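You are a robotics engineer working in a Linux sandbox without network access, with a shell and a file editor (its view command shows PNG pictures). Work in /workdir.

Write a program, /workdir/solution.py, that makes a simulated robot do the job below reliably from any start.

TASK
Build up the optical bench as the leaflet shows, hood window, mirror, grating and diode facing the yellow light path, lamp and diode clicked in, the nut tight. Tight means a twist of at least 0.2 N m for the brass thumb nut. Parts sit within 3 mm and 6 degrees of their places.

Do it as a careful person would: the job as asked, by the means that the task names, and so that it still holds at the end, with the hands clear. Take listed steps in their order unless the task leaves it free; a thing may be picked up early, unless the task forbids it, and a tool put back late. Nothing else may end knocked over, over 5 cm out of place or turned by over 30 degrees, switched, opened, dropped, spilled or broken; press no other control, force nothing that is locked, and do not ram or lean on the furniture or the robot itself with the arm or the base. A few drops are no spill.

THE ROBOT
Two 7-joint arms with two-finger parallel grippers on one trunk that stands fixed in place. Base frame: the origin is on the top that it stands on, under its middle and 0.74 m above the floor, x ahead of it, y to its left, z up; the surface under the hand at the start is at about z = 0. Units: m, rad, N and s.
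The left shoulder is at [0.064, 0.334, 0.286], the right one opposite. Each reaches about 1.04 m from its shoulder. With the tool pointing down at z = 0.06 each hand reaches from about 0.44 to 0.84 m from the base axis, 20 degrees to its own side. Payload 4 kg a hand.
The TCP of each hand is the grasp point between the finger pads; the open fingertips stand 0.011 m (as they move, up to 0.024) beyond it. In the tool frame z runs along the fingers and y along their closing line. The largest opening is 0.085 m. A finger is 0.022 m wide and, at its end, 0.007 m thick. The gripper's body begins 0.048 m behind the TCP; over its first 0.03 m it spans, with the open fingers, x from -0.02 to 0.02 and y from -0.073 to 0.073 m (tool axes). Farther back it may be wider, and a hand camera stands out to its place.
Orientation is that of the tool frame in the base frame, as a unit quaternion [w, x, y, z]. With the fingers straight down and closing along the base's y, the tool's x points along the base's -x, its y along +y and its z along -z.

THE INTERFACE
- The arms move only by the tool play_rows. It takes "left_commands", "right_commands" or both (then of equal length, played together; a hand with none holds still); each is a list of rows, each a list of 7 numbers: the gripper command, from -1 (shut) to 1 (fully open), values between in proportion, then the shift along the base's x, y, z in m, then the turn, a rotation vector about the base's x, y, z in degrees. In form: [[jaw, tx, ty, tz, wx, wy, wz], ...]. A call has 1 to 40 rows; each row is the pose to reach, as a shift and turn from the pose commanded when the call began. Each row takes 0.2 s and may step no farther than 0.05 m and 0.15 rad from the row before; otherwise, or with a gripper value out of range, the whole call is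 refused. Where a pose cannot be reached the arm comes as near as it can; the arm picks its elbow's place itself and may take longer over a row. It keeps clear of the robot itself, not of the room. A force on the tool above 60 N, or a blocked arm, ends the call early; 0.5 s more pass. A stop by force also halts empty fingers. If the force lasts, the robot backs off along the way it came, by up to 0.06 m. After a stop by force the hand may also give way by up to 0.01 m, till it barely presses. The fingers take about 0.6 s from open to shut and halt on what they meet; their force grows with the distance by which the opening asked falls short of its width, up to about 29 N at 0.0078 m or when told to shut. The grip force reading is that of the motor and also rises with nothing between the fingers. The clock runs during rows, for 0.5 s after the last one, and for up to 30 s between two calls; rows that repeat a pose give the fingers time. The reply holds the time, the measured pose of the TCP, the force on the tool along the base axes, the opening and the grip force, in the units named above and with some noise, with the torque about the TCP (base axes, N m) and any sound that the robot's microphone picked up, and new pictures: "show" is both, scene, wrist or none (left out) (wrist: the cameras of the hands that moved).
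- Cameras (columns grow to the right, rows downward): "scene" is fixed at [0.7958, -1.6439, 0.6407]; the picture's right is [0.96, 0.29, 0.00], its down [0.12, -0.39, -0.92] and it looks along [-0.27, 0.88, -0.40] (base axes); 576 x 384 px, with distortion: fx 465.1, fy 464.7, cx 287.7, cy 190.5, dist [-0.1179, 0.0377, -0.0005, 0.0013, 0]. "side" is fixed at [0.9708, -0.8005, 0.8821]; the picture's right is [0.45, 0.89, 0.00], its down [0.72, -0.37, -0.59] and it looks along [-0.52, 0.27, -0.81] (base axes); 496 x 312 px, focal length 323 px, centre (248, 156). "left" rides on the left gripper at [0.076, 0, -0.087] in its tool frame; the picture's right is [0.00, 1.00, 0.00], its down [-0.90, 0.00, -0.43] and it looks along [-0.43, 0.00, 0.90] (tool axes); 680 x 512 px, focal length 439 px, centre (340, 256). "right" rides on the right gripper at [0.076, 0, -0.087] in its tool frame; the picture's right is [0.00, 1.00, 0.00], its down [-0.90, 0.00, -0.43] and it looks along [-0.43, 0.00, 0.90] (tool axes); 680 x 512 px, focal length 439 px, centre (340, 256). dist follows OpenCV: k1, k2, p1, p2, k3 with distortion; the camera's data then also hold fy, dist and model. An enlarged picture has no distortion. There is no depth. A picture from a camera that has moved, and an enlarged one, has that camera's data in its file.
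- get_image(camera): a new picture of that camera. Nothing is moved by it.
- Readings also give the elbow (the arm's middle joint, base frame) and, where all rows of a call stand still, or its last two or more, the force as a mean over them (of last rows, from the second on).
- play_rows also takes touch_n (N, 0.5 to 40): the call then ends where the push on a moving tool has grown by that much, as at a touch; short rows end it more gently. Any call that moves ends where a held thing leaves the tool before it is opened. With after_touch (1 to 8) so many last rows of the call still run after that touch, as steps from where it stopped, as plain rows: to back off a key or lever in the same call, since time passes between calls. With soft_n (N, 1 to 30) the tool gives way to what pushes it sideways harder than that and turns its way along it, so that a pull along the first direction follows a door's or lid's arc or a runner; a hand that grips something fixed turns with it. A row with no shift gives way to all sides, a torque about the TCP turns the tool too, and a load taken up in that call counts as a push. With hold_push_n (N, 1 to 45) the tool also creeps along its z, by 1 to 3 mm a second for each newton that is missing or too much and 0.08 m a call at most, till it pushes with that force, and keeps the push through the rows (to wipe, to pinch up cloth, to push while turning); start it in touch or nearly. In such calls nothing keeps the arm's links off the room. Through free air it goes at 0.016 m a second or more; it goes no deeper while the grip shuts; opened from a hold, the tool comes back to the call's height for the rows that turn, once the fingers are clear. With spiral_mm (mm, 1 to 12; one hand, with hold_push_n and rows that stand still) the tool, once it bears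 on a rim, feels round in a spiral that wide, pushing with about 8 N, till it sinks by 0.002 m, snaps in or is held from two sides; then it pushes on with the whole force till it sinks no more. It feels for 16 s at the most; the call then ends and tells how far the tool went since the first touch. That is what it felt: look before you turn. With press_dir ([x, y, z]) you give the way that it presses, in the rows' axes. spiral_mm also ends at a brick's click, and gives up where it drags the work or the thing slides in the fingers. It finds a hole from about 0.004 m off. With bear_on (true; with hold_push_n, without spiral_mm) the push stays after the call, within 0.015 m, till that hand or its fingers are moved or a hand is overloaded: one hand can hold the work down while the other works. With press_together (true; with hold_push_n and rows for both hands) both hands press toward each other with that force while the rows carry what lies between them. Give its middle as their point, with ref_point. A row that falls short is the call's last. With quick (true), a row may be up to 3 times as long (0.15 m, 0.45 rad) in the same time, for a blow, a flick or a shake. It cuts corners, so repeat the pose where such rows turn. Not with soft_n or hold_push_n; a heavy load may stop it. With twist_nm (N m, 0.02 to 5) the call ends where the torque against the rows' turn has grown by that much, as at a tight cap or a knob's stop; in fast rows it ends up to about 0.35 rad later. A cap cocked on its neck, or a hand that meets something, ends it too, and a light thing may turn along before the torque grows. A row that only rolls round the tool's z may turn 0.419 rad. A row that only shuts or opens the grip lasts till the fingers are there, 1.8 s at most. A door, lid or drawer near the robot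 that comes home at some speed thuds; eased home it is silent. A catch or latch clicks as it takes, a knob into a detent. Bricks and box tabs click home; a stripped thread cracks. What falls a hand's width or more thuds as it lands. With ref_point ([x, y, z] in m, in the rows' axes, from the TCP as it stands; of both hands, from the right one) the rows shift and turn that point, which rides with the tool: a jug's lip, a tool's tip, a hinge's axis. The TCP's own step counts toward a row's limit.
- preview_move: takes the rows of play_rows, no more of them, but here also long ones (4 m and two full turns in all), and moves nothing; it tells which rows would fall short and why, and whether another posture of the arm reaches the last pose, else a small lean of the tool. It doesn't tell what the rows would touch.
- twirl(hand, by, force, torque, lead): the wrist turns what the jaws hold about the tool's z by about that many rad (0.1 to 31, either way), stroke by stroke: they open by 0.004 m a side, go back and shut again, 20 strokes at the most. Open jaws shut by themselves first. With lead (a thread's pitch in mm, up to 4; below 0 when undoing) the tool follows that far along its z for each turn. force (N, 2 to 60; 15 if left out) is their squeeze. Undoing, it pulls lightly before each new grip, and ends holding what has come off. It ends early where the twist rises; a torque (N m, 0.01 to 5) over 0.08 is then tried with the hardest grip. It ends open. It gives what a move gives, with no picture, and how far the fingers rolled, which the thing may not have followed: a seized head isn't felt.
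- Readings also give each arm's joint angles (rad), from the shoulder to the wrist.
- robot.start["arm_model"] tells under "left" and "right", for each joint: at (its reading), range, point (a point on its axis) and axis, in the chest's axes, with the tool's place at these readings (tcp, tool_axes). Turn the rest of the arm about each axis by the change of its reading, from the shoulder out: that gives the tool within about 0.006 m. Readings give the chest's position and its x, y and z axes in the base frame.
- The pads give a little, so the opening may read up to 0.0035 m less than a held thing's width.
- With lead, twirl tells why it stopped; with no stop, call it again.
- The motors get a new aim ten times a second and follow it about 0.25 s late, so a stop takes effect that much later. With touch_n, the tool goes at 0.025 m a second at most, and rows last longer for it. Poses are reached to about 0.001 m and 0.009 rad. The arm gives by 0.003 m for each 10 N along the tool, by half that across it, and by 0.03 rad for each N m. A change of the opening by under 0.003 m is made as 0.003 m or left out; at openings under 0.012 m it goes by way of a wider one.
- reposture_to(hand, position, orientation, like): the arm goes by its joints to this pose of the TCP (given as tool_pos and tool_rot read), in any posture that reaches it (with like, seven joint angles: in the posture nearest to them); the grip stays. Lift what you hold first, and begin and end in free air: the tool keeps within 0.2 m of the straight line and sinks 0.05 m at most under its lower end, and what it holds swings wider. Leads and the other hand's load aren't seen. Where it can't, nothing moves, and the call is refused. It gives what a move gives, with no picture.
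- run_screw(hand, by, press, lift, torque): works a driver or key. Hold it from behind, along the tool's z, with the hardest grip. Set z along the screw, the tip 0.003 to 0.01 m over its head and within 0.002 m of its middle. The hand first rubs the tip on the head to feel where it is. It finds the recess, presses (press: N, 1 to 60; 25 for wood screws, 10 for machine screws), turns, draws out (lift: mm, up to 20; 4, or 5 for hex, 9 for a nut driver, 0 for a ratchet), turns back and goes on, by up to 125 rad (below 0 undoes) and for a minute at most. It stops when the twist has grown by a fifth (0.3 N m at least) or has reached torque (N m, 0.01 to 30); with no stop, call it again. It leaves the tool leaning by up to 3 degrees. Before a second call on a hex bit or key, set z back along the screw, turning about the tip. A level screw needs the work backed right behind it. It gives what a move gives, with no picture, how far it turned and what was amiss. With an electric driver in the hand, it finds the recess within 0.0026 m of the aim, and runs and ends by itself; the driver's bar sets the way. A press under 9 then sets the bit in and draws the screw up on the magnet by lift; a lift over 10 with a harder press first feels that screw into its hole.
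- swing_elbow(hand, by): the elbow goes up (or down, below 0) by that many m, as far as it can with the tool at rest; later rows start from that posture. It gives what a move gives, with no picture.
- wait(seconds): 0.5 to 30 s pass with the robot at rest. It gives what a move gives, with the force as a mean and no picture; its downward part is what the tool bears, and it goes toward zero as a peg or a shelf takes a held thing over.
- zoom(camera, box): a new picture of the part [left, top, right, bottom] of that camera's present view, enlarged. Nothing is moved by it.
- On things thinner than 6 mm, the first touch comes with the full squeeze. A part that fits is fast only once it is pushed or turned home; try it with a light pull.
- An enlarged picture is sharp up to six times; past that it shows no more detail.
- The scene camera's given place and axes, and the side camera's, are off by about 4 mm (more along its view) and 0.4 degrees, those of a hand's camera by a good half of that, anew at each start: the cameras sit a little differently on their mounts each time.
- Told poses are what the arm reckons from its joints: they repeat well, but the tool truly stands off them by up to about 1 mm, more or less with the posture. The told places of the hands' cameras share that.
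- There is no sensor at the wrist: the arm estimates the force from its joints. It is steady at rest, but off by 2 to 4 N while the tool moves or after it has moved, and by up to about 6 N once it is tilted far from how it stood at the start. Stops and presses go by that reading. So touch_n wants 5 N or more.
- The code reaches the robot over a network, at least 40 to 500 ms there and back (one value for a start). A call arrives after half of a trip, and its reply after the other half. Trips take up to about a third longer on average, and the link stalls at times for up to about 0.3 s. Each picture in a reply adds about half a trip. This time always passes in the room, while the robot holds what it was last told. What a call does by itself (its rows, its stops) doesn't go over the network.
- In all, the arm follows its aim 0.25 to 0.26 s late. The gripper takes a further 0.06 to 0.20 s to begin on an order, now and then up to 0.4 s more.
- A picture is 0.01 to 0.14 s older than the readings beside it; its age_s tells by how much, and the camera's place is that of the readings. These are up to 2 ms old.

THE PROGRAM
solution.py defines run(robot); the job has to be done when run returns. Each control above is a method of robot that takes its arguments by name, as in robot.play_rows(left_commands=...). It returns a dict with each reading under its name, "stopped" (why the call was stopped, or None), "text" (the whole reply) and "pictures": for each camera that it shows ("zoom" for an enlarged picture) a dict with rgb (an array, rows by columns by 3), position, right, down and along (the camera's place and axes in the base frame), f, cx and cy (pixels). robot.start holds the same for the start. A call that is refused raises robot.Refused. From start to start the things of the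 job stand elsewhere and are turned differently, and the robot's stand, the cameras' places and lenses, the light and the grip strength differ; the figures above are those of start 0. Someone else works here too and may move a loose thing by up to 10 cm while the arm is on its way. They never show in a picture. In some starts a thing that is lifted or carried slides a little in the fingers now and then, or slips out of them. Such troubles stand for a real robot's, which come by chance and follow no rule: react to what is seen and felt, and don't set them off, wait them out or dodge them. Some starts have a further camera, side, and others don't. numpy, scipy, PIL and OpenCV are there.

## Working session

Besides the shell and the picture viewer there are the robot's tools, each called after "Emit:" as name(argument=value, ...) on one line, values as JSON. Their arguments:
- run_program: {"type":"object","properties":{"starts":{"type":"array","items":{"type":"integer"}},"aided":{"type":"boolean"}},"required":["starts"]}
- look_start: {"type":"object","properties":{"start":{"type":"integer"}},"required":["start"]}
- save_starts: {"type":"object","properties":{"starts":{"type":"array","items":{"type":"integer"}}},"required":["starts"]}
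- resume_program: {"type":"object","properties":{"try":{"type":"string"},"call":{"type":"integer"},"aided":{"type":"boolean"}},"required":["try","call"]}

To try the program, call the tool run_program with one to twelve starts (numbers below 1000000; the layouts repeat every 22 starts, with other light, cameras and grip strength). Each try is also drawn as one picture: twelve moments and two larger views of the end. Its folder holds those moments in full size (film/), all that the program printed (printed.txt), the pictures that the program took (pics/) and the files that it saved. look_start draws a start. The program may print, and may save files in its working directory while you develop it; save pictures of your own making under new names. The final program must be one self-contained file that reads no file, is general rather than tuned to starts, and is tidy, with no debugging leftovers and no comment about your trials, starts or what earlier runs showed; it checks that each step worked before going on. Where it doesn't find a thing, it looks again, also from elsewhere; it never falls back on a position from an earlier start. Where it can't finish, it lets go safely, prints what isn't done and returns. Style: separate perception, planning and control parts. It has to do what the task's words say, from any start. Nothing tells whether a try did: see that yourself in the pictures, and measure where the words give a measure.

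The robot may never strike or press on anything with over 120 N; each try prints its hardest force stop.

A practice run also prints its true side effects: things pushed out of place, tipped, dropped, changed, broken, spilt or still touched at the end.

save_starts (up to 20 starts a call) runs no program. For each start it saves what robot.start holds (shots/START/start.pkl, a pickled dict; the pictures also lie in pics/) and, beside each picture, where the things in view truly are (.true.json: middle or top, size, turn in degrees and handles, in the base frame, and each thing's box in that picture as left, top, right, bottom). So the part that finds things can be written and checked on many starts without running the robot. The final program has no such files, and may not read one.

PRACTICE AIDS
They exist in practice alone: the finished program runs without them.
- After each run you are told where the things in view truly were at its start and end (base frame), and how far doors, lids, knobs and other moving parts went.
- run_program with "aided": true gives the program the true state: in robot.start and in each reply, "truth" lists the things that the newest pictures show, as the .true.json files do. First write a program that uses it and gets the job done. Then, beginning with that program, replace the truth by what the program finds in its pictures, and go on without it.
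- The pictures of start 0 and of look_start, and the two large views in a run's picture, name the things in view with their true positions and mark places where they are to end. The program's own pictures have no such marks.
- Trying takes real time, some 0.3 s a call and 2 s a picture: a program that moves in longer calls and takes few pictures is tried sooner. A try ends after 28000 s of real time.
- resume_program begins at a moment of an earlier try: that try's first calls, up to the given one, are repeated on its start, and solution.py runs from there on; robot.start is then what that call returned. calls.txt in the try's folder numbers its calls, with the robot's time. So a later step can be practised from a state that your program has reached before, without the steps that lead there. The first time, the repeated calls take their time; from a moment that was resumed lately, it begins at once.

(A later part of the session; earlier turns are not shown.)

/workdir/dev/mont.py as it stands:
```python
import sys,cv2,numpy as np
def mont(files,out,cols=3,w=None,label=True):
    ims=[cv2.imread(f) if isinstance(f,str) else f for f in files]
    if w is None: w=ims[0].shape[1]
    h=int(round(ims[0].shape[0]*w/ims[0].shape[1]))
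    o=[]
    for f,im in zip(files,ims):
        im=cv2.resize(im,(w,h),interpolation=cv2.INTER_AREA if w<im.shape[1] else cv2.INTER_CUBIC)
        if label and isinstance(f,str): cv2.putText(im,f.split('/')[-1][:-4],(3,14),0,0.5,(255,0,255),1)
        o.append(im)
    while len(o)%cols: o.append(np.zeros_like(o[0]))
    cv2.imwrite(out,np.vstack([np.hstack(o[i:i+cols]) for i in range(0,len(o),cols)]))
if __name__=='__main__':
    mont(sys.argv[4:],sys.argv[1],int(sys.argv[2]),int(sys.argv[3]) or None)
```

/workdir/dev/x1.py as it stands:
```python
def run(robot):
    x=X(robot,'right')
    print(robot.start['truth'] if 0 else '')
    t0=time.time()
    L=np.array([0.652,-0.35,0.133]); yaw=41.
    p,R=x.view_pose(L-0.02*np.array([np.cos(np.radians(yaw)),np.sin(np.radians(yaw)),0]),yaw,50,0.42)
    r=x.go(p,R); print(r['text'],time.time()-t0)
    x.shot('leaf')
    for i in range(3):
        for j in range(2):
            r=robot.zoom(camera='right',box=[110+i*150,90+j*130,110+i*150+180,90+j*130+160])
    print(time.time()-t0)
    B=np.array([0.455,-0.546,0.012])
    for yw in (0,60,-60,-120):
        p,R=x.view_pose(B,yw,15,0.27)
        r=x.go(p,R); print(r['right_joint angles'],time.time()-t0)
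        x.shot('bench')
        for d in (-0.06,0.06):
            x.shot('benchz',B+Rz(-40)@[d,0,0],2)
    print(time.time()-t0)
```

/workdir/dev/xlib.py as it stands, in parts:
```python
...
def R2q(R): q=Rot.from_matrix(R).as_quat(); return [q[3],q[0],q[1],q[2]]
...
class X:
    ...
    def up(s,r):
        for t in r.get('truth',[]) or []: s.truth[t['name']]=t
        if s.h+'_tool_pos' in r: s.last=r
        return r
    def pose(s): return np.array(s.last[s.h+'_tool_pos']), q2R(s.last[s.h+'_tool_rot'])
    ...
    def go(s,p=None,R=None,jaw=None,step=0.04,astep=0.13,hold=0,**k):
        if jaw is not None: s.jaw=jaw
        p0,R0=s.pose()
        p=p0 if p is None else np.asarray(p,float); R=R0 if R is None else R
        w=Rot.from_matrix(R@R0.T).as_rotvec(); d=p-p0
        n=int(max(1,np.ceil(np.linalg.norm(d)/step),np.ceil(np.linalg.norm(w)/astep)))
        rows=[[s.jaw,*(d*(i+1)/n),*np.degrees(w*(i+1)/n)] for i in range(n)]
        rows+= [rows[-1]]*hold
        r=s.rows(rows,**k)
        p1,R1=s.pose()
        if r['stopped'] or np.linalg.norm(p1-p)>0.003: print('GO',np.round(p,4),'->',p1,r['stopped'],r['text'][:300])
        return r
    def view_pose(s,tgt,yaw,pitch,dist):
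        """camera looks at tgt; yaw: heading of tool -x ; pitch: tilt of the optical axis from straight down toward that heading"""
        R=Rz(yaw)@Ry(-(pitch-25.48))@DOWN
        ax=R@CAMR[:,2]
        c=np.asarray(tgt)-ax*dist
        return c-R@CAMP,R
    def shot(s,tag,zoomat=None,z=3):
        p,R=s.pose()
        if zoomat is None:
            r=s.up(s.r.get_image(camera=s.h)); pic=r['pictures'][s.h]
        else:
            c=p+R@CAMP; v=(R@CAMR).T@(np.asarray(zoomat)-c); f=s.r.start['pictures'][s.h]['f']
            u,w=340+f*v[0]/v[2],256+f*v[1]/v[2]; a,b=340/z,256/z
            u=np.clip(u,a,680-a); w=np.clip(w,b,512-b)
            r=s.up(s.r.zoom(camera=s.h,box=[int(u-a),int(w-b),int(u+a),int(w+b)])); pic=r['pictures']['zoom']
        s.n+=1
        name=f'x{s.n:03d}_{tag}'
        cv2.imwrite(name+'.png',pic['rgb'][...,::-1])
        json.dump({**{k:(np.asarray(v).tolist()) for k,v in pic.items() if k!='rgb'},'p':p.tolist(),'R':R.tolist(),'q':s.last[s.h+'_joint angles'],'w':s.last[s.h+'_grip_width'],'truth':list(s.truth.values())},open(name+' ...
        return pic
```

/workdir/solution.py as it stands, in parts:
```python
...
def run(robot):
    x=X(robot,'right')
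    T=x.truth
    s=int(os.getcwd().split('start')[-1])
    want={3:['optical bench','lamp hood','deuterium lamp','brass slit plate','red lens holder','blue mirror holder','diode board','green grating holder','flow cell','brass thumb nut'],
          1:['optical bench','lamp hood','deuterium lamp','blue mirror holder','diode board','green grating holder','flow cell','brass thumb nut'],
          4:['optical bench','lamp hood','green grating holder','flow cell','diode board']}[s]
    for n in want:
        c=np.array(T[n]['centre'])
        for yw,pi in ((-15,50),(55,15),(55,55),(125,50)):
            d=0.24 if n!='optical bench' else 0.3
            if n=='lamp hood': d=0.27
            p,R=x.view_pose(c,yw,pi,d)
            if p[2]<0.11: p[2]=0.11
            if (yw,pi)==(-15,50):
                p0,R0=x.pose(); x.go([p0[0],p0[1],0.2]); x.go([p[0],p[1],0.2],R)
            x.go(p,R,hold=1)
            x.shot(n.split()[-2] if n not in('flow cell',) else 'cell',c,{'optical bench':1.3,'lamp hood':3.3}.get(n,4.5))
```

View /tmp/a.png

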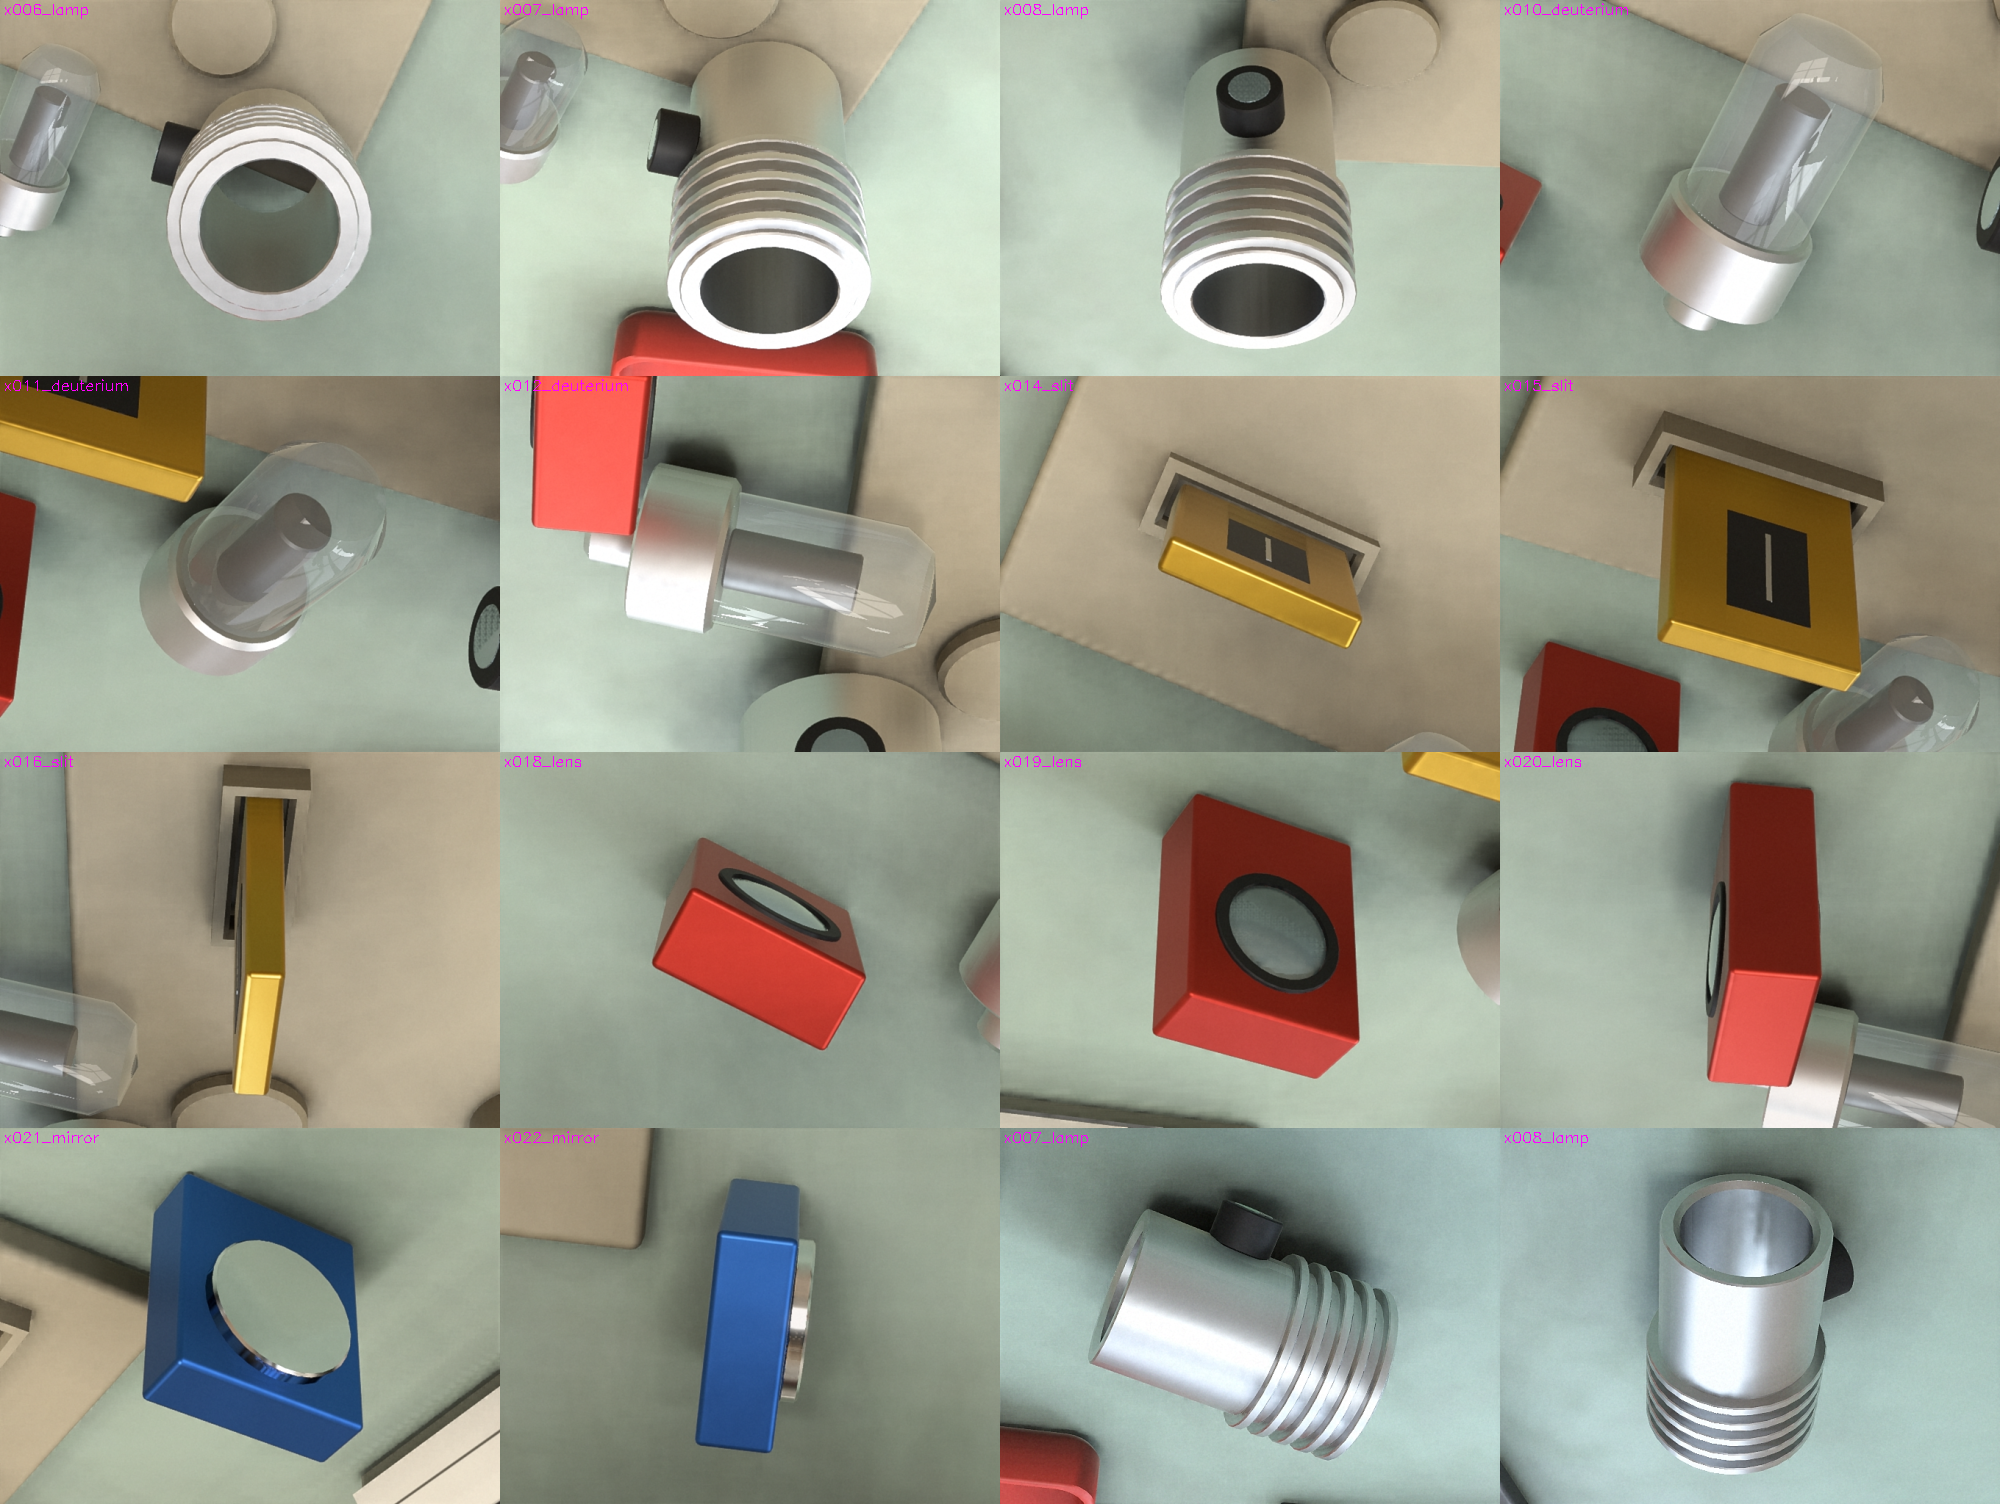

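```bash
cd /workdir; cat > /tmp/t3.py <<'E'
import pickle,numpy as np,json,glob
from scipy.spatial.transform import Rotation as Rot
np.set_printoptions(precision=4,suppress=True,linewidth=150)
def fk(m,q):
    R=np.eye(3);t=np.zeros(3);P=[];A=[]
    for i in range(7):
        a=np.array(m['axis'][i]);a/=np.linalg.norm(a);p=np.array(m['point'][i])
        P.append(R@p+t);A.append(R@a)
        r=Rot.from_rotvec(a*(q[i]-m['at'][i])).as_matrix()
        t=t+R@(p-r@p);R=R@r
    return np.array(P),np.array(A),R@np.array(m['tcp'])+t,R@np.array(m['tool_axes']).T
for s in (0,13):
    d=pickle.load(open(f'shots/{s}/start.pkl','rb'))
    for h in ('left','right'):
        P,A,p,R=fk(d['arm_model'][h],np.zeros(7))
        print(s,h);print(np.hstack([P,A]));print(p,R.ravel())
d=pickle.load(open('shots/3/start.pkl','rb'))
E=[]
for f in sorted(glob.glob('runs/005_start3/x*.json')):
    j=json.load(open(f)); P,A,p,R=fk(d['arm_model']['right'],j['q'])
    E.append([*(p+d['chest position']-j['p'])*1000,*np.degrees(Rot.from_matrix(R@np.array(j['R']).T).as_rotvec())])
print(np.abs(E).max(0),np.std(E,0))
E
python3 /tmp/t3.py; grep -a -v '^left\|^right_\|^chest' runs/005_start3/printed.txt | cut -c1-200 | head
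```

```text
0 left
[[ 0.06    0.33   -0.1283  0.      0.     -1.    ]
 [ 0.06    0.3354  0.      0.0001  1.      0.    ]
 [ 0.06    0.3418  0.2105 -0.0001 -0.      1.    ]
 [ 0.0599  0.3354  0.4208  0.      1.      0.    ]
 [ 0.06    0.329   0.6293 -0.0001 -0.0001  1.    ]
 [ 0.0599  0.3288  0.7352 -0.      1.      0.    ]
 [ 0.0599  0.3286  0.9027 -0.0001 -0.      1.    ]]
[0.0599 0.3286 1.0447] [-1.     -0.     -0.0001  0.     -1.     -0.     -0.0001 -0.      1.    ]
0 right
[[ 0.06   -0.33   -0.1283  0.      0.      1.    ]
 [ 0.06   -0.3354  0.     -0.0001  1.      0.    ]
 [ 0.06   -0.3417  0.2104  0.     -0.     -1.    ]
 [ 0.06   -0.3354  0.4208 -0.0001  1.      0.    ]
 [ 0.0599 -0.329   0.6292 -0.0001  0.0001 -1.    ]
 [ 0.06   -0.3288  0.7351 -0.0001  1.      0.    ]
 [ 0.06   -0.3286  0.9025 -0.      0.     -1.    ]]
[ 0.06   -0.3286  1.0446] [-1.      0.0001  0.     -0.0001 -1.     -0.      0.     -0.      1.    ]
13 left
[[ 0.06    0.33   -0.1283  0.      0.     -1.    ]
 [ 0.06    0.3354  0.      0.      1.      0.    ]
 [ 0.0599  0.3417  0.2104 -0.      0.      1.    ]
 [ 0.06    0.3353  0.4208  0.0001  1.     -0.0001]
 [ 0.0599  0.3289  0.6292 -0.0001  0.      1.    ]
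 [ 0.0599  0.3288  0.7351  0.      1.     -0.0001]
 [ 0.0599  0.3287  0.9025 -0.0002  0.0001  1.    ]]
[0.0599 0.3287 1.0446] [-1.      0.     -0.0002 -0.     -1.      0.0001 -0.0002  0.0001  1.    ]
13 right
[[ 0.06   -0.33   -0.1283  0.      0.      1.    ]
 [ 0.06   -0.3353  0.      0.      1.      0.    ]
 [ 0.06   -0.3418  0.2104 -0.0001 -0.     -1.    ]
 [ 0.06   -0.3353  0.4208  0.0001  1.     -0.    ]
 [ 0.06   -0.329   0.6292  0.     -0.0001 -1.    ]
 [ 0.06   -0.3289  0.7351 -0.      1.     -0.    ]
 [ 0.06   -0.3286  0.9026  0.0001 -0.     -1.    ]]
[ 0.06   -0.3286  1.0446] [-1.     -0.     -0.0001  0.     -1.      0.     -0.0001  0.      1.    ]
[0.8902 0.9255 1.3651 0.134  0.1408 0.3091] [0.2779 0.3372 0.3221 0.0567 0.0624 0.0784]
GO [ 0.1939 -0.2437  0.2   ] -> [ 0.2896 -0.3598  0.2004] None clock: 17.7
GO [ 0.1939 -0.2437  0.1669] -> [ 0.2887 -0.3591  0.2002] None clock: 19.1
GO [ 0.2277 -0.3619  0.1576] -> [ 0.2428 -0.3409  0.1687] None clock: 24.4
GO [ 0.2631 -0.2887  0.2   ] -> [ 0.2923 -0.3104  0.1989] None clock: 32.0
GO [ 0.2631 -0.2887  0.1226] -> [ 0.2928 -0.3108  0.1998] None clock: 32.9
GO [ 0.2887 -0.3808  0.1154] -> [ 0.2917 -0.3772  0.1168] None clock: 38.6
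GO [ 0.2451 -0.3527  0.2   ] -> [ 0.2825 -0.3587  0.2015] None clock: 47.1
GO [ 0.2451 -0.3527  0.1346] -> [ 0.2826 -0.3589  0.2015] None clock: 48.0
GO [ 0.2707 -0.4448  0.1274] -> [ 0.2806 -0.4309  0.1344] None clock: 52.7
GO [ 0.3091 -0.3167  0.2   ] -> [ 0.3178 -0.3322  0.2023] None clock: 62.6
```

```bash
cd /workdir; python3 dev/mont.py /tmp/a.png 4 500 shots/{1,2,3,5,13,15,16,9,10,18,20,21}/pics/000_scene.png
```

```text
(no output)
```

View /tmp/a.png

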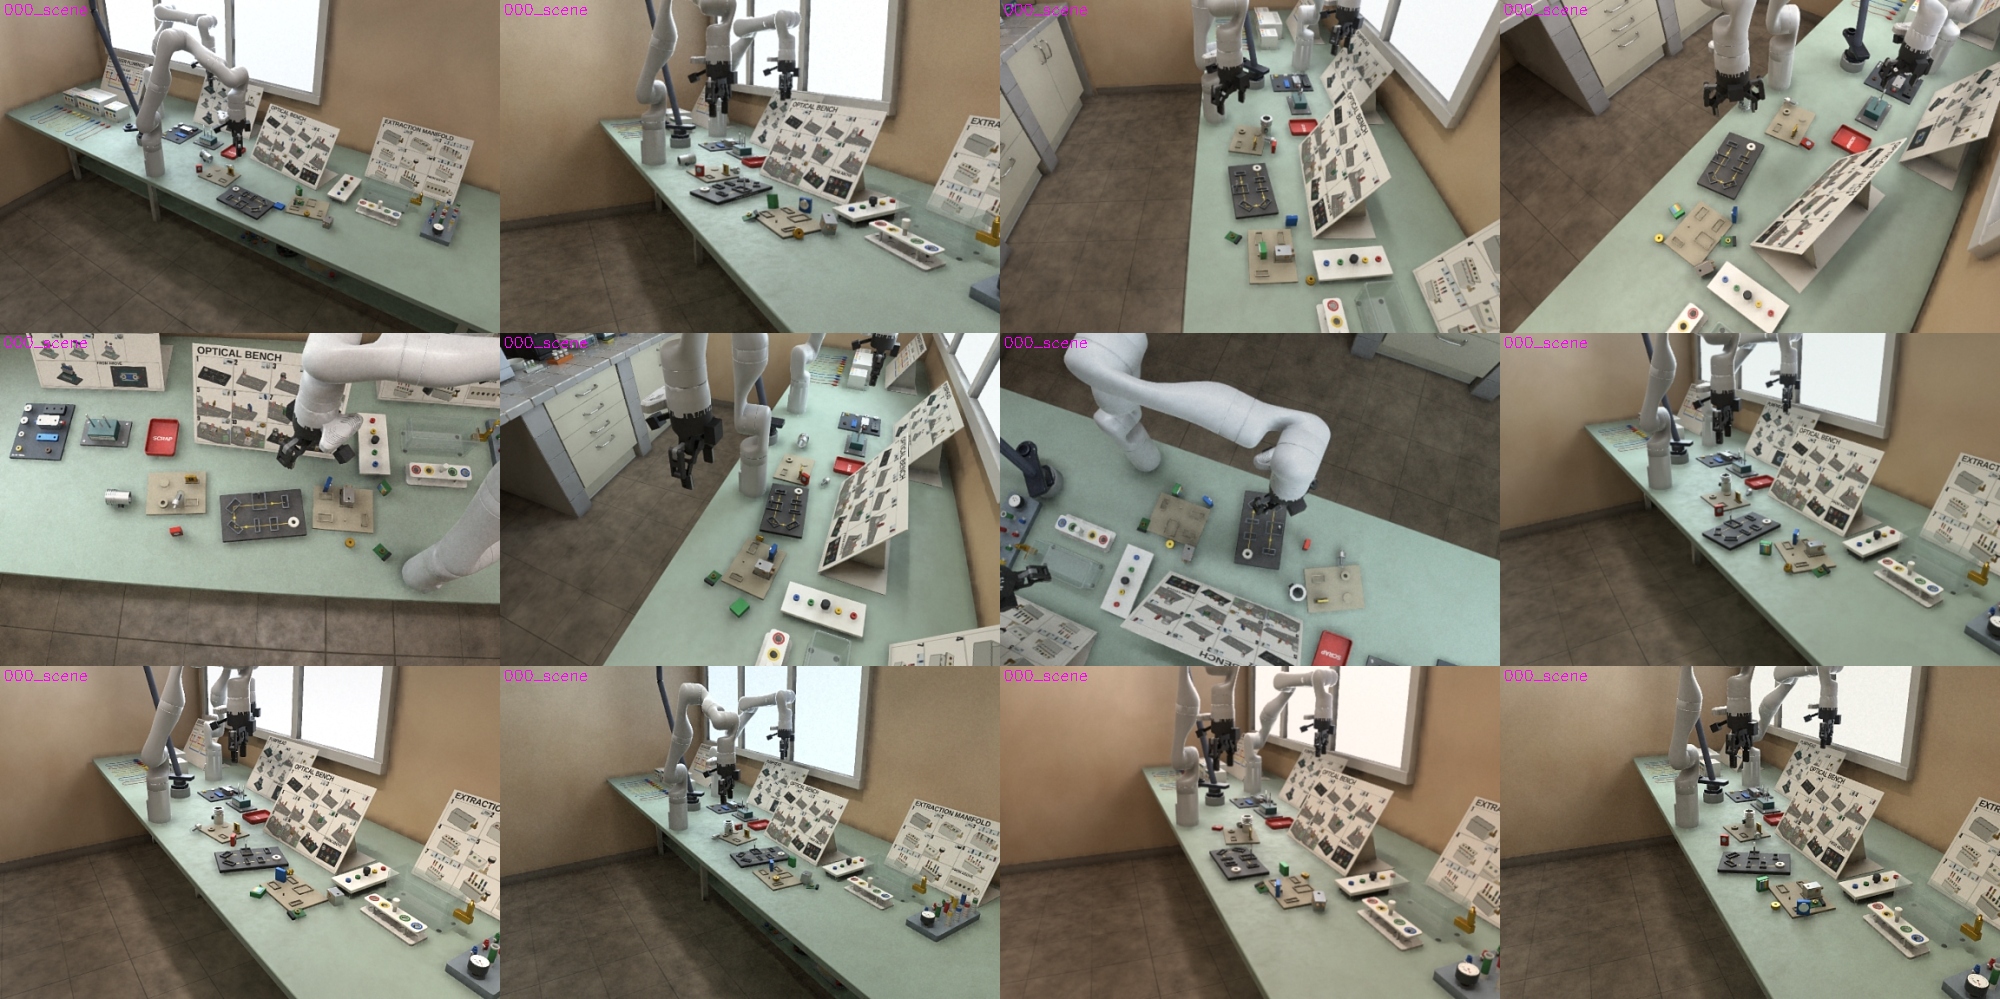

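```bash
cd /workdir; cat > dev/xkin.py <<'E'
def rot_axis(k,a):
    c,s=np.cos(a),np.sin(a); R=np.zeros(np.shape(a)+(3,3)); i,j=(k+1)%3,(k+2)%3
    R[...,k,k]=1; R[...,i,i]=c; R[...,j,j]=c; R[...,i,j]=-s; R[...,j,i]=s
    return R
class Kin:
    LIM=np.array([[-3.054,3.054],[-2.199,2.199],[-3.054,3.054],[0.035,2.53],[-3.054,3.054],[-2.042,2.042],[-3.054,3.054]])
    AX=[(2,1),(1,1),(2,-1),(1,1),(2,-1),(1,1),(2,-1)]
    OFF=np.array([[0,0,0],[0,-0.0054,0],[0,-0.0064,0.2104],[0,0.0064,0.2104],[0,0.0064,0.2084],[0,0.0002,0.1059],[0,0.0002,0.1675]])
    def __init__(s,hand):
        s.M=np.array([1,1. if hand=='right' else -1.,1]); s.S=np.array([0.06,-0.33,0.2858])
    def chain(s,q):
        R=np.broadcast_to(np.eye(3),q.shape[:-1]+(3,3)); p=np.broadcast_to(s.S,q.shape[:-1]+(3,)); P=[];A=[]
        for i,(k,sg) in enumerate(s.AX):
            p=p+R@s.OFF[i]; P.append(p); A.append(sg*R[...,k]); R=R@rot_axis(k,sg*q[...,i])
        return np.stack(P,-2),np.stack(A,-2),p+0.142*R[...,2],R*[-1,-1,1]
    def fk(s,q):
        P,A,p,R=s.chain(np.asarray(q,float)); return P*s.M,p*s.M,R*np.outer(s.M,s.M)
    def ik(s,p,R,sw=np.radians([-60,-40,-20,0,20,40,60])):
        p=np.asarray(p)*s.M; R=np.asarray(R)*np.outer(s.M,s.M)
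        a,b=0.4208,0.3143
        d=p-0.3095*R[...,2]-s.S; L=np.linalg.norm(d,axis=-1); u=d/L[...,None]
        c4=(L*L-a*a-b*b)/(2*a*b); q4=np.arccos(np.clip(c4,-1,1))
        al=(a*a-b*b+L*L)/(2*L); r=np.sqrt(np.clip(a*a-al*al,0,None))
        side=np.cross([0,0,1.],u); side/=np.linalg.norm(side,axis=-1,keepdims=True); up=np.cross(u,side)
        E=(al[...,None]*u)[...,None,:]+r[...,None,None]*(np.cos(sw)[:,None]*up[...,None,:]+np.sin(sw)[:,None]*side[...,None,:])
        e1=E/np.linalg.norm(E,axis=-1,keepdims=True); e2=d[...,None,:]-E
        out=[]
        for flip in (1,-1):
            q1=np.arctan2(flip*e1[...,1],flip*e1[...,0]); q2=flip*np.arccos(np.clip(e1[...,2],-1,1))
            R2=rot_axis(2,q1)@rot_axis(1,q2); f=np.einsum('...ji,...j->...i',R2,e2)
            q3=-np.arctan2(f[...,1],f[...,0]); Q4=np.broadcast_to(q4[...,None],q1.shape)
            W=np.swapaxes(R2@rot_axis(2,-q3)@rot_axis(1,Q4),-1,-2)@(R*[-1,-1,1])[...,None,:,:]
            for g in (1,-1):
                q6=g*np.arccos(np.clip(W[...,2,2],-1,1)); q5=-np.arctan2(g*W[...,1,2],g*W[...,0,2]); q7=-np.arctan2(g*W[...,2,1],-g*W[...,2,0])
                out.append(np.stack([q1,q2,q3,Q4,q5,q6,q7],-1))
        q=np.concatenate(out,-2)
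        margin=np.minimum(q-s.LIM[:,0],s.LIM[:,1]-q).min(-1)
        return q,margin
E
cat > dev/x3.py <<'E'
def best_q(x,K,p,R):
    q,m=K.ik(p,R); q0=np.array(x.last[x.h+'_joint angles'])
    ok=(m>0.12)&(np.abs(q[:,2])<1.6)
    if not ok.any(): return None
    c=np.abs(q-q0)@[.3,.3,.3,.3,.3,.3,.1]+np.abs(q[:,2])+0.5*np.abs(q[:,4])+1e3*~ok
    return q[np.argmin(c)]
def jump(x,K,p,R):
    q=best_q(x,K,p,R)
    if q is None: return False
    t=x.last['clock']
    try: r=x.up(x.r.reposture_to(hand=x.h,position=[float(a) for a in p],orientation=[float(a) for a in R2q(R)],like=[float(a) for a in q]))
    except x.r.Refused as e:
        print('refused',e); return False
    print('J %.1fs'%(r['clock']-t),np.round(q,2),np.round(np.array(r[x.h+'_joint angles'])-q,2),np.round((x.pose()[0]-p)*1000,1),r['stopped'])
    return True
def run(robot):
    x=X(robot,'right'); K=Kin('right')
    T=x.truth
    s=int(os.getcwd().split('start')[-1])
    want={3:['optical bench','diode board','green grating holder','flow cell','brass thumb nut'],
          6:['optical bench','flow cell','brass thumb nut','lamp hood','green grating holder'],
          4:['optical bench','brass thumb nut','green grating holder','flow cell','lamp hood']}[s]
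    for n in want:
        c=np.array(T[n]['centre'])
        for yw,pi in ((-45,55),(-10,15),(20,55),(80,50),(130,45),(-110,45)):
            d={'optical bench':0.3,'lamp hood':0.28}.get(n,0.24)
            p,R=x.view_pose(c,yw,pi,d)
            if p[2]<0.11: p[2]=0.11
            if n=='lamp hood' and yw==-110: continue
            if best_q(x,K,p,R) is None or best_q(x,K,p+[0,0,0.05],R) is None: print('no',n,yw); continue
            if not jump(x,K,p+[0,0,0.05],R): continue
            q0=np.array(x.last['right_joint angles'])
            x.go(p,R,hold=1)
            x.shot(n.split()[-2] if n not in('flow cell',) else 'cell',c,{'optical bench':1.3,'lamp hood':3.3}.get(n,4.5))
            x.go(p+[0,0,0.05],R)
            print('  drift',np.round(np.array(x.last['right_joint angles'])-q0,2))
    print(x.last['text'][-300:])
E
sed -i "s/r\['stopped'\],r\['text'\]\[:300\])/r['stopped'])/" dev/xlib.py
cat dev/xlib.py dev/xkin.py dev/x3.py > solution.py; python3 - <<'E'
import sys; sys.path.insert(0,'/workdir')
from solution import *
K=Kin('right'); q=np.array([-0.361, 0.04, 0.445, 2.45, -0.709, 0.363, -1.972]); P,p,R=K.fk(q); print(p)
Q,m=K.ik(p,R); print(np.round(Q[m>0],2)[:5]); print(np.abs(K.fk(Q)[1]-p).max(0),np.abs(K.fk(Q)[2]-R).max())
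K=Kin('left'); print(K.fk([0.75, 0.466, -0.171, 1.435, 0.08, 1.248, 2.211])[1:])
E
```

```text
[ 0.33524068 -0.51251745  0.17566855]
[[-1.94  0.78 -1.87  2.44  1.2   0.86  2.21]
 [-2.03  0.53 -1.72  2.44  1.02  0.55  2.45]
 [-0.78  0.05  0.    2.44 -0.66  0.35 -2.04]
 [ 0.5   0.27  1.51  2.44 -1.09  0.62 -1.55]
 [ 0.47  0.53  1.72  2.44 -1.22  0.94 -1.35]]
[0.01766491 0.01757398 0.00878135] 4.996003610813204e-16
(array([ 0.37422698, -0.03705067,  0.25334374]), array([[-9.99997498e-01, -2.05617865e-03, -8.81517900e-04],
       [-2.05620552e-03,  9.99997886e-01,  2.95731449e-05],
       [ 8.81455228e-04,  3.13856529e-05, -9.99999611e-01]]))
```

Emit:
run_program(starts=[3,6,4], aided=true)

```text
start 3: the program ran to its end; ended at 164 s after 64 calls; force stops 0; side effects: none; picture: runs/006_start3/film.png
truly, at the start (base frame, m): optical bench middle [0.455, -0.546, 0.031], turned -40.0 degrees; red lens holder middle [0.385, -0.337, 0.02], turned 27.0 degrees; brass slit plate middle [0.321, -0.373, 0.028], turned 31.0 degrees; blue mirror holder middle [0.636, -0.571, 0.02], turned 133.0 degrees; green grating holder middle [0.639, -0.713, 0.028], turned -133.0 degrees; flow cell middle [0.689, -0.678, 0.025], turned -47.0 degrees; lamp hood middle [0.292, -0.27, 0.041], turned -51.0 degrees; diode board middle [0.537, -0.724, 0.006], turned -172.0 degrees; deuterium lamp middle [0.339, -0.309, 0.016], turned 38.0 degrees; brass thumb nut middle [0.786, -0.688, 0.008], turned -153.0 degrees; lamp caddy middle [0.27, -0.351, 0.009], turned -59.0 degrees; scrap tray middle [0.395, -0.143, 0.011], turned -45.0 degrees; pump leaflet middle [0.422, 0.21, 0.133], turned -45.0 degrees; optics leaflet middle [0.652, -0.35, 0.133], turned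 -49.0 degrees
truly, at the end (base frame, m): optical bench middle [0.455, -0.546, 0.031], turned -40.0 degrees; red lens holder middle [0.385, -0.337, 0.02], turned 27.0 degrees; brass slit plate middle [0.321, -0.373, 0.028], turned 31.0 degrees; blue mirror holder middle [0.636, -0.571, 0.02], turned 133.0 degrees; green grating holder middle [0.639, -0.713, 0.028], turned -133.0 degrees; flow cell middle [0.689, -0.678, 0.025], turned -47.0 degrees; lamp hood middle [0.292, -0.27, 0.041], turned -51.0 degrees; diode board middle [0.537, -0.724, 0.006], turned -172.0 degrees; deuterium lamp middle [0.339, -0.309, 0.016], turned 38.0 degrees; brass thumb nut middle [0.786, -0.688, 0.008], turned -153.0 degrees; mirror caddy middle [0.658, -0.696, 0.009], turned -47.0 degrees; manifold lid middle [0.847, -0.581, 0.028], turned -135.0 degrees; tube rack middle [0.921, -0.776, 0.038], turned -45.0 degrees; manifold tank middle [1.015, -0.714, 0.056], turned -45.0 degrees; scrap tray middle [0.395, -0.143, 0.011], turned -45.0 degrees; optics leaflet middle [0.652, -0.35, 0.133], turned -49.0 degrees
ne
  drift [-0.01  0.   -0.01  0.   -0.01 -0.    0.01]
J 5.2s [-0.63  0.43  0.    2.    0.37  0.21  2.64] [-0.02  0.   -0.02 -0.    0.02  0.   -0.01] [ 0.2 -0.2 -0.2] None
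  drift [ 0.01 -0.    0.    0.    0.04  0.01 -0.04]
J 16.0s [-0.65  0.99 -0.    0.66  0.08  1.66 -2.66] [ 0.02 -0.    0.07  0.01 -0.05 -0.01  0.03] [-0.   0.2 -0.5] None
  drift [-0.01  0.   -0.02 -0.01  0.02  0.01 -0.01]
J 4.6s [-1.09  0.72 -0.    1.44 -0.62  1.   -1.36] [ 0.01  0.    0.02 -0.   -0.01  0.01  0.01] [-0.3 -0.4  0.3] None
  drift [ 0.    0.    0.01  0.   -0.01  0.    0.01]
no diode board 80
no diode board 130
J 9.0s [-0.41  0.78 -0.    1.2   0.37  1.17  1.48] [-0.01  0.   -0.02 -0.01  0.01  0.01 -0.01] [ 0.1 -0.5 -0.3] None
  drift [ 0.   -0.01 -0.    0.01  0.01 -0.01 -0.  ]
J 3.9s [-0.48  0.54 -0.    1.71  0.37  0.42  2.53] [-0.01  0.   -0.   -0.   -0.02 -0.    0.02] [-0.5 -0.1 -0.2] None
  drift [-0.01  0.   -0.02  0.    0.02  0.01 -0.02]
no green grating holder -10
J 12.7s [-0.92  0.79 -0.    1.22 -0.58  1.04 -1.6 ] [ 0.02 -0.    0.04  0.   -0.03  0.01  0.02] [-0.5 -0.1  0.4] None
  drift [ 0.01 -0.    0.01  0.   -0.01 -0.   -0.  ]
no green grating holder 80
no green grating holder 130
J 9.8s [-0.33  1.03 -0.    0.6   0.34  1.52  1.54] [-0.01 -0.   -0.02  0.01  0.01 -0.01 -0.01] [ 0.2 -0.1  0.5] None
  drift [-0.    0.   -0.   -0.01 -0.    0.01  0.01]
J 3.8s [-0.37  0.61 -0.    1.6   0.43  0.49  2.39] [-0.03 -0.   -0.04  0.    0.05  0.   -0.04] [-0.4  0.   0.6] None
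  drift [ 0.01  0.    0.01 -0.01 -0.03  0.01  0.02]
no flow cell -10
J 12.5s [-0.82  0.81 -0.    1.2  -0.57  1.   -1.69] [ 0.02  0.    0.04 -0.   -0.03  0.01  0.02] [ 0.4 -0.  -0.2] None
  drift [-0.01 -0.   -0.02  0.01  0.01 -0.01 -0.01]
no flow cell 80
no flow cell 130
no flow cell -110
J 12.7s [-0.33  0.82 -0.    1.23  0.36  0.66  2.44] [-0.02  0.   -0.03 -0.01  0.03  0.02 -0.02] [ 0.1 -0.1  0.1] None
  drift [-0.01 -0.   -0.01  0.01  0.02 -0.01 -0.01]
no brass thumb nut -10
J 13.3s [-0.72  1.03 -0.    0.78 -0.5   1.12 -1.9 ] [ 0.   -0.    0.02  0.   -0.03  0.    0.02] [-0.2 -0.1  0.2] None
  drift [ 0.01  0.    0.01 -0.   -0.    0.01 -0.01]
no brass thumb nut 80
no brass thumb nut 130
no brass thumb nut -110
ght_finger_force: 0.0
right_joint angles: [-0.71, 1.028, 0.035, 0.777, -0.529, 1.131, -1.887]
right_elbow: [0.3299, -0.5688, 0.503]
right joints allow a turn about the tool's z of: [1.222, -5.411]
chest position: [-0.0, -0.0001, 0.2856]
chest axes: [[1.0, 0.0, 0.0], [0.0, 1.0, 0.0], [0.0, 0.0, 1.0]]

start 6: the program ran to its end; ended at 197 s after 76 calls; force stops 0; side effects: none; picture: runs/006_start6/film.png
truly, at the start (base frame, m): optical bench middle [0.476, -0.534, 0.031], turned 29.0 degrees; red lens holder middle [0.259, -0.431, 0.02], turned -162.0 degrees; brass slit plate middle [0.35, -0.357, 0.028], turned 45.0 degrees; blue mirror holder middle [0.667, -0.61, 0.028], turned -25.0 degrees; green grating holder middle [0.61, -0.562, 0.01], turned 118.0 degrees; flow cell middle [0.672, -0.66, 0.025], turned -53.0 degrees; lamp hood middle [0.425, -0.361, 0.033], turned -149.0 degrees; diode board middle [0.727, -0.672, 0.012], turned 21.0 degrees; deuterium lamp middle [0.34, -0.274, 0.017], turned 39.0 degrees; brass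 thumb nut middle [0.551, -0.679, 0.011], turned -116.0 degrees; pump leaflet middle [0.422, 0.21, 0.133], turned -45.0 degrees; scrap tray middle [0.395, -0.143, 0.011], turned -45.0 degrees; optics leaflet middle [0.648, -0.352, 0.133], turned -46.0 degrees; lamp caddy middle [0.296, -0.348, 0.009], turned -45.0 degrees
truly, at the end (base frame, m): optical bench middle [0.476, -0.534, 0.031], turned 29.0 degrees; red lens holder middle [0.259, -0.431, 0.02], turned -162.0 degrees; brass slit plate middle [0.35, -0.357, 0.028], turned 45.0 degrees; blue mirror holder middle [0.667, -0.61, 0.028], turned -25.0 degrees; green grating holder middle [0.61, -0.562, 0.01], turned 118.0 degrees; flow cell middle [0.672, -0.66, 0.025], turned -53.0 degrees; lamp hood middle [0.425, -0.361, 0.033], turned -149.0 degrees; diode board middle [0.727, -0.672, 0.012], turned 21.0 degrees; deuterium lamp middle [0.34, -0.274, 0.017], turned 39.0 degrees; brass thumb nut middle [0.551, -0.679, 0.011], turned -116.0 degrees; optics leaflet middle [0.648, -0.352, 0.133], turned -46.0 degrees; mirror caddy middle [0.64, -0.675, 0.009], turned -53.0 degrees; manifold lid middle [0.847, -0.581, 0.028], turned -135.0 degrees; pump leaflet middle [0.422, 0.21, 0.133], turned -45.0 degrees; scrap tray middle [0.395, -0.143, 0.011], turned -45.0 degrees; lamp caddy middle [0.296, -0.348, 0.009], turned -45.0 degrees
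.01] [-0.2  0.1  0.6] None
  drift [ 0.   -0.    0.    0.   -0.   -0.    0.01]
J 5.1s [-0.51  0.41 -0.    2.04  0.62  0.23  2.3 ] [-0.02  0.   -0.02 -0.    0.03  0.01 -0.03] [0.3 0.  0.1] None
  drift [-0.02  0.   -0.02  0.    0.04 -0.   -0.04]
J 15.4s [-0.58  0.94 -0.    0.76  0.07  1.62 -2.74] [ 0.02 -0.    0.04  0.   -0.03 -0.    0.02] [-0.   0.3  0.3] None
  drift [ 0.   -0.    0.02  0.   -0.02 -0.    0.01]
J 5.0s [-1.02  0.65 -0.    1.57 -0.65  0.92 -1.37] [ 0.01 -0.    0.02  0.   -0.01  0.    0.01] [-0.1  0.7  0.1] None
  drift [ 0.01  0.    0.02 -0.   -0.    0.01  0.  ]
no brass thumb nut 80
no brass thumb nut 130
J 8.9s [-0.33  0.77 -0.    1.21  0.37  1.2   1.41] [-0.01  0.   -0.03 -0.    0.02  0.   -0.02] [-0.   0.1 -0.6] None
  drift [-0.   -0.   -0.01  0.    0.    0.    0.01]
no lamp hood -45
J 4.9s [-0.7   0.39 -0.84  1.7   0.24  1.36  2.76] [ 0.02  0.02  0.03 -0.02  0.   -0.    0.01] [-0.  -0.4  0.1] None
  drift [-0. -0. -0.  0. -0. -0.  0.]
no lamp hood 20
J 11.5s [-0.69  0.39 -0.    1.78 -0.4   1.21 -0.87] [ 0.03 -0.    0.04  0.   -0.01  0.    0.02] [ 0.4  0.2 -0. ] None
  drift [-0.02  0.   -0.02 -0.    0.    0.   -0.02]
J 2.1s [-0.36  0.6  -0.    1.36 -0.17  1.49 -0.48] [-0.01  0.   -0.   -0.    0.    0.   -0.  ] [ 0.6 -0.1  0.1] None
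  drift [ 0.   -0.01  0.    0.01 -0.   -0.01  0.01]
J 7.6s [-0.16  0.44  0.    1.99  0.82  0.4   1.81] [-0.02  0.   -0.03 -0.    0.02  0.01 -0.02] [ 0.2  0.  -0.4] None
  drift [-0.01 -0.   -0.01  0.01  0.02 -0.01 -0.01]
J 14.1s [-0.25  0.95  0.41  0.77 -0.27  1.64 -2.79] [ 0.02 -0.01  0.04  0.02 -0.03 -0.    0.02] [ 0.4 -0.4 -0.4] None
  drift [-0.    0.    0.   -0.01 -0.01  0.01 -0.  ]
J 4.8s [-0.77  0.55 -0.    1.77 -0.74  0.72 -1.48] [ 0.   -0.    0.01  0.01 -0.01  0.    0.01] [-0.4  0.1 -0.1] None
  drift [ 0.   -0.   -0.01 -0.    0.02 -0.   -0.02]
J 3.8s [-0.7   1.04  0.    0.69 -0.37  1.63 -1.02] [-0.01 -0.01 -0.02  0.01  0.02 -0.01 -0.  ] [-0.1 -0.1 -0.1] None
  drift [ 0.01  0.01  0.01 -0.01  0.    0.01 -0.01]
no green grating holder 130
J 7.4s [-0.11  0.85  0.    1.05  0.34  1.34  1.24] [-0.01 -0.   -0.01  0.01  0.   -0.    0.  ] [-0.5  0.   0. ] None
  drift [ 0.    0.01  0.   -0.01  0.    0.01 -0.01]
right_finger_force: 0.0
right_joint angles: [-0.117, 0.85, -0.005, 1.04, 0.347, 1.353, 1.237]
right_elbow: [0.3729, -0.3721, 0.5631]
right joints allow a turn about the tool's z of: [4.887, -2.094]
chest position: [0.0001, -0.0, 0.2859]
chest axes: [[1.0, 0.0, 0.0], [0.0, 1.0, 0.0], [0.0, 0.0, 1.0]]

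start 4: the program ran to its end; ended at 188 s after 88 calls; force stops 0; side effects: none; picture: runs/006_start4/film.png
truly, at the start (base frame, m): optical bench middle [0.437, -0.55, 0.031], turned 43.0 degrees; red lens holder middle [0.323, -0.413, 0.028], turned 61.0 degrees; brass slit plate middle [0.338, -0.385, 0.028], turned 55.0 degrees; blue mirror holder middle [0.74, -0.738, 0.02], turned 99.0 degrees; green grating holder middle [0.523, -0.684, 0.028], turned 133.0 degrees; flow cell middle [0.626, -0.7, 0.025], turned -36.0 degrees; lamp hood middle [0.342, -0.223, 0.033], turned 59.0 degrees; diode board middle [0.667, -0.737, 0.014], turned -93.0 degrees; deuterium lamp middle [0.205, -0.364, 0.021], turned -18.0 degrees; brass thumb nut middle [0.631, -0.565, 0.008], turned -149.0 degrees; mirror caddy middle [0.599, -0.723, 0.009], turned -36.0 degrees; scrap tray middle [0.399, -0.139, 0.011], turned -43.0 degrees; pump leaflet middle [0.422, 0.21, 0.133], turned -45.0 degrees; lamp caddy middle [0.283, -0.385, 0.009], turned -35.0 degrees; optics leaflet middle [0.655, -0.326, 0.133], turned -46.0 degrees; steel head block middle [0.16, 0.134, 0.023], turned -45.0 degrees
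truly, at the end (base frame, m): optical bench middle [0.437, -0.55, 0.031], turned 43.0 degrees; red lens holder middle [0.323, -0.413, 0.028], turned 61.0 degrees; brass slit plate middle [0.338, -0.385, 0.028], turned 55.0 degrees; blue mirror holder middle [0.74, -0.738, 0.02], turned 99.0 degrees; green grating holder middle [0.523, -0.684, 0.028], turned 133.0 degrees; flow cell middle [0.626, -0.7, 0.025], turned -36.0 degrees; lamp hood middle [0.342, -0.223, 0.033], turned 59.0 degrees; diode board middle [0.667, -0.737, 0.014], turned -93.0 degrees; deuterium lamp middle [0.205, -0.364, 0.021], turned -18.0 degrees; brass thumb nut middle [0.631, -0.565, 0.008], turned -149.0 degrees; lamp caddy middle [0.283, -0.385, 0.009], turned -35.0 degrees; scrap tray middle [0.399, -0.139, 0.011], turned -43.0 degrees; optics leaflet middle [0.655, -0.326, 0.133], turned -46.0 degrees; pump leaflet middle [0.422, 0.21, 0.133], turned -45.0 degrees; steel head block middle [0.16, 0.134, 0.023], turned -45.0 degrees; worn seal middle [0.105, 0.059, 0.013], turned -45.0 degrees
    0.    0.   -0.01  0.  ] [ 0.2 -0.6 -0.5] None
  drift [-0. -0. -0.  0.  0.  0.  0.]
J 4.2s [-0.56  0.34 -0.    2.08  0.48  0.24  2.48] [-0.04  0.   -0.04 -0.    0.06  0.01 -0.05] [-0.  -0.1 -0.1] None
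  drift [-0.04 -0.   -0.04 -0.    0.03  0.01 -0.02]
J 15.5s [-0.61  0.86 -0.    0.85  0.08  1.59 -2.71] [ 0.02 -0.    0.07  0.   -0.05 -0.    0.03] [-0.5  0.3  0.3] None
  drift [-0.01 -0.   -0.01  0.01  0.   -0.   -0.  ]
J 4.7s [-1.07  0.61  0.    1.58 -0.63  0.97 -1.35] [ 0.01 -0.    0.01  0.   -0.01  0.    0.01] [-0.3  0.7 -0.2] None
  drift [ 0.01 -0.    0.02 -0.01 -0.01  0.01  0.  ]
J 3.9s [-0.92  1.18  0.    0.33 -0.33  1.91 -0.9 ] [-0.    0.    0.   -0.01 -0.01  0.01  0.  ] [ 0.3 -0.2  0.2] None
  drift [ 0.   -0.02  0.    0.04  0.01 -0.03  0.01]
no green grating holder 130
J 7.5s [-0.35  0.69  0.    1.29  0.37  1.18  1.43] [-0.01  0.   -0.02  0.    0.02  0.   -0.01] [ 0.4 -0.5  0.1] None
  drift [-0.01  0.01 -0.01 -0.01 -0.    0.01  0.01]
J 3.7s [-0.47  0.52  0.    1.78  0.42  0.39  2.47] [-0.02  0.   -0.03  0.    0.04  0.   -0.03] [-0.2 -0.2  0.1] None
  drift [-0.01  0.   -0.02 -0.    0.02  0.01 -0.02]
no flow cell -10
J 12.3s [-0.93  0.76  0.    1.31 -0.59  1.   -1.56] [ 0.02 -0.    0.04  0.01 -0.04  0.01  0.03] [-0.1  0.4 -0.3] None
  drift [-0.    0.   -0.01 -0.01  0.01  0.01 -0.02]
no flow cell 80
no flow cell 130
J 9.6s [-0.32  0.97  0.    0.74  0.34  1.45  1.5 ] [-0.01 -0.01 -0.03  0.01  0.02 -0.01 -0.01] [-0.4 -0.5  0.1] None
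  drift [ 0.    0.    0.   -0.    0.    0.01  0.01]
J 5.1s [ 1.28  0.22 -0.    2.14  0.51  1.11  0.77] [ 0.01 -0.    0.02 -0.   -0.01 -0.    0.01] [-0.5  0.3 -0.1] None
  drift [-0.02 -0.   -0.02  0.    0.01 -0.   -0.  ]
J 6.3s [ 0.3   0.14  0.    1.9  -0.09  1.26  2.7 ] [-0.01  0.   -0.01 -0.    0.    0.    0.  ] [-0.5  0.2  0.2] None
  drift [-0.01 -0.   -0.02  0.    0.   -0.01 -0.01]
no lamp hood 20
J 11.4s [-0.49  0.09  0.    2.21 -0.48  1.04 -0.98] [ 0.08 -0.01  0.09  0.   -0.    0.01  0.01] [-0.4 -0.3  0.4] None
  drift [-0.07  0.   -0.08 -0.    0.01 -0.   -0.01]
J 1.9s [-0.11  0.35 -0.    1.77 -0.24  1.28 -0.66] [ 0.    0.    0.01  0.   -0.    0.    0.01] [ 0.3 -0.1  0.2] None
  drift [ 0. -0.  0.  0.  0. -0.  0.]
852
right_finger_force: 0.1
right_joint angles: [-0.108, 0.351, 0.01, 1.77, -0.243, 1.278, -0.653]
right_elbow: [0.203, -0.3511, 0.681]
right joints allow a turn about the tool's z of: [2.618, -5.236]
chest position: [0.0, -0.0, 0.2858]
chest axes: [[1.0, 0.0, 0.0], [0.0, 1.0, 0.0], [0.0, 0.0, 1.0]]
```

```bash
cd /workdir; ls runs/006_start*/x*.png | tr '\n' ' ' | sed 's#runs/006_start##g'; python3 dev/mont.py /tmp/a.png 4 500 $(ls runs/006_start3/x*diode*.png) $(ls runs/006_start3/x*grating*.png) $(ls runs/006_start3/x*cell*.png) $(ls runs/006_start3/x*thumb*.png) $(ls runs/006_start6/x*thumb*.png | head -3) $(ls runs/006_start4/x*thumb*.png | head -2)
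```

```text
3/x001_optical.png 3/x002_optical.png 3/x003_optical.png 3/x004_optical.png 3/x005_optical.png 3/x006_diode.png 3/x007_diode.png 3/x008_diode.png 3/x009_diode.png 3/x010_grating.png 3/x011_grating.png 3/x012_grating.png 3/x013_cell.png 3/x014_cell.png 3/x015_thumb.png 3/x016_thumb.png 4/x001_optical.png 4/x002_optical.png 4/x003_optical.png 4/x004_optical.png 4/x005_optical.png 4/x006_thumb.png 4/x007_thumb.png 4/x008_thumb.png 4/x009_thumb.png 4/x010_thumb.png 4/x011_grating.png 4/x012_grating.png 4/x013_grating.png 4/x014_grating.png 4/x015_grating.png 4/x016_cell.png 4/x017_cell.png 4/x018_cell.png 4/x019_lamp.png 4/x020_lamp.png 4/x021_lamp.png 4/x022_lamp.png 6/x001_optical.png 6/x002_optical.png 6/x003_optical.png 6/x004_optical.png 6/x005_cell.png 6/x006_cell.png 6/x007_cell.png 6/x008_thumb.png 6/x009_thumb.png 6/x010_thumb.png 6/x011_thumb.png 6/x012_lamp.png 6/x013_lamp.png 6/x014_lamp.png 6/x015_grating.png 6/x016_grating.png 6/x017_grating.png 6/x018_grating.png 6/x019_grating.png 
```

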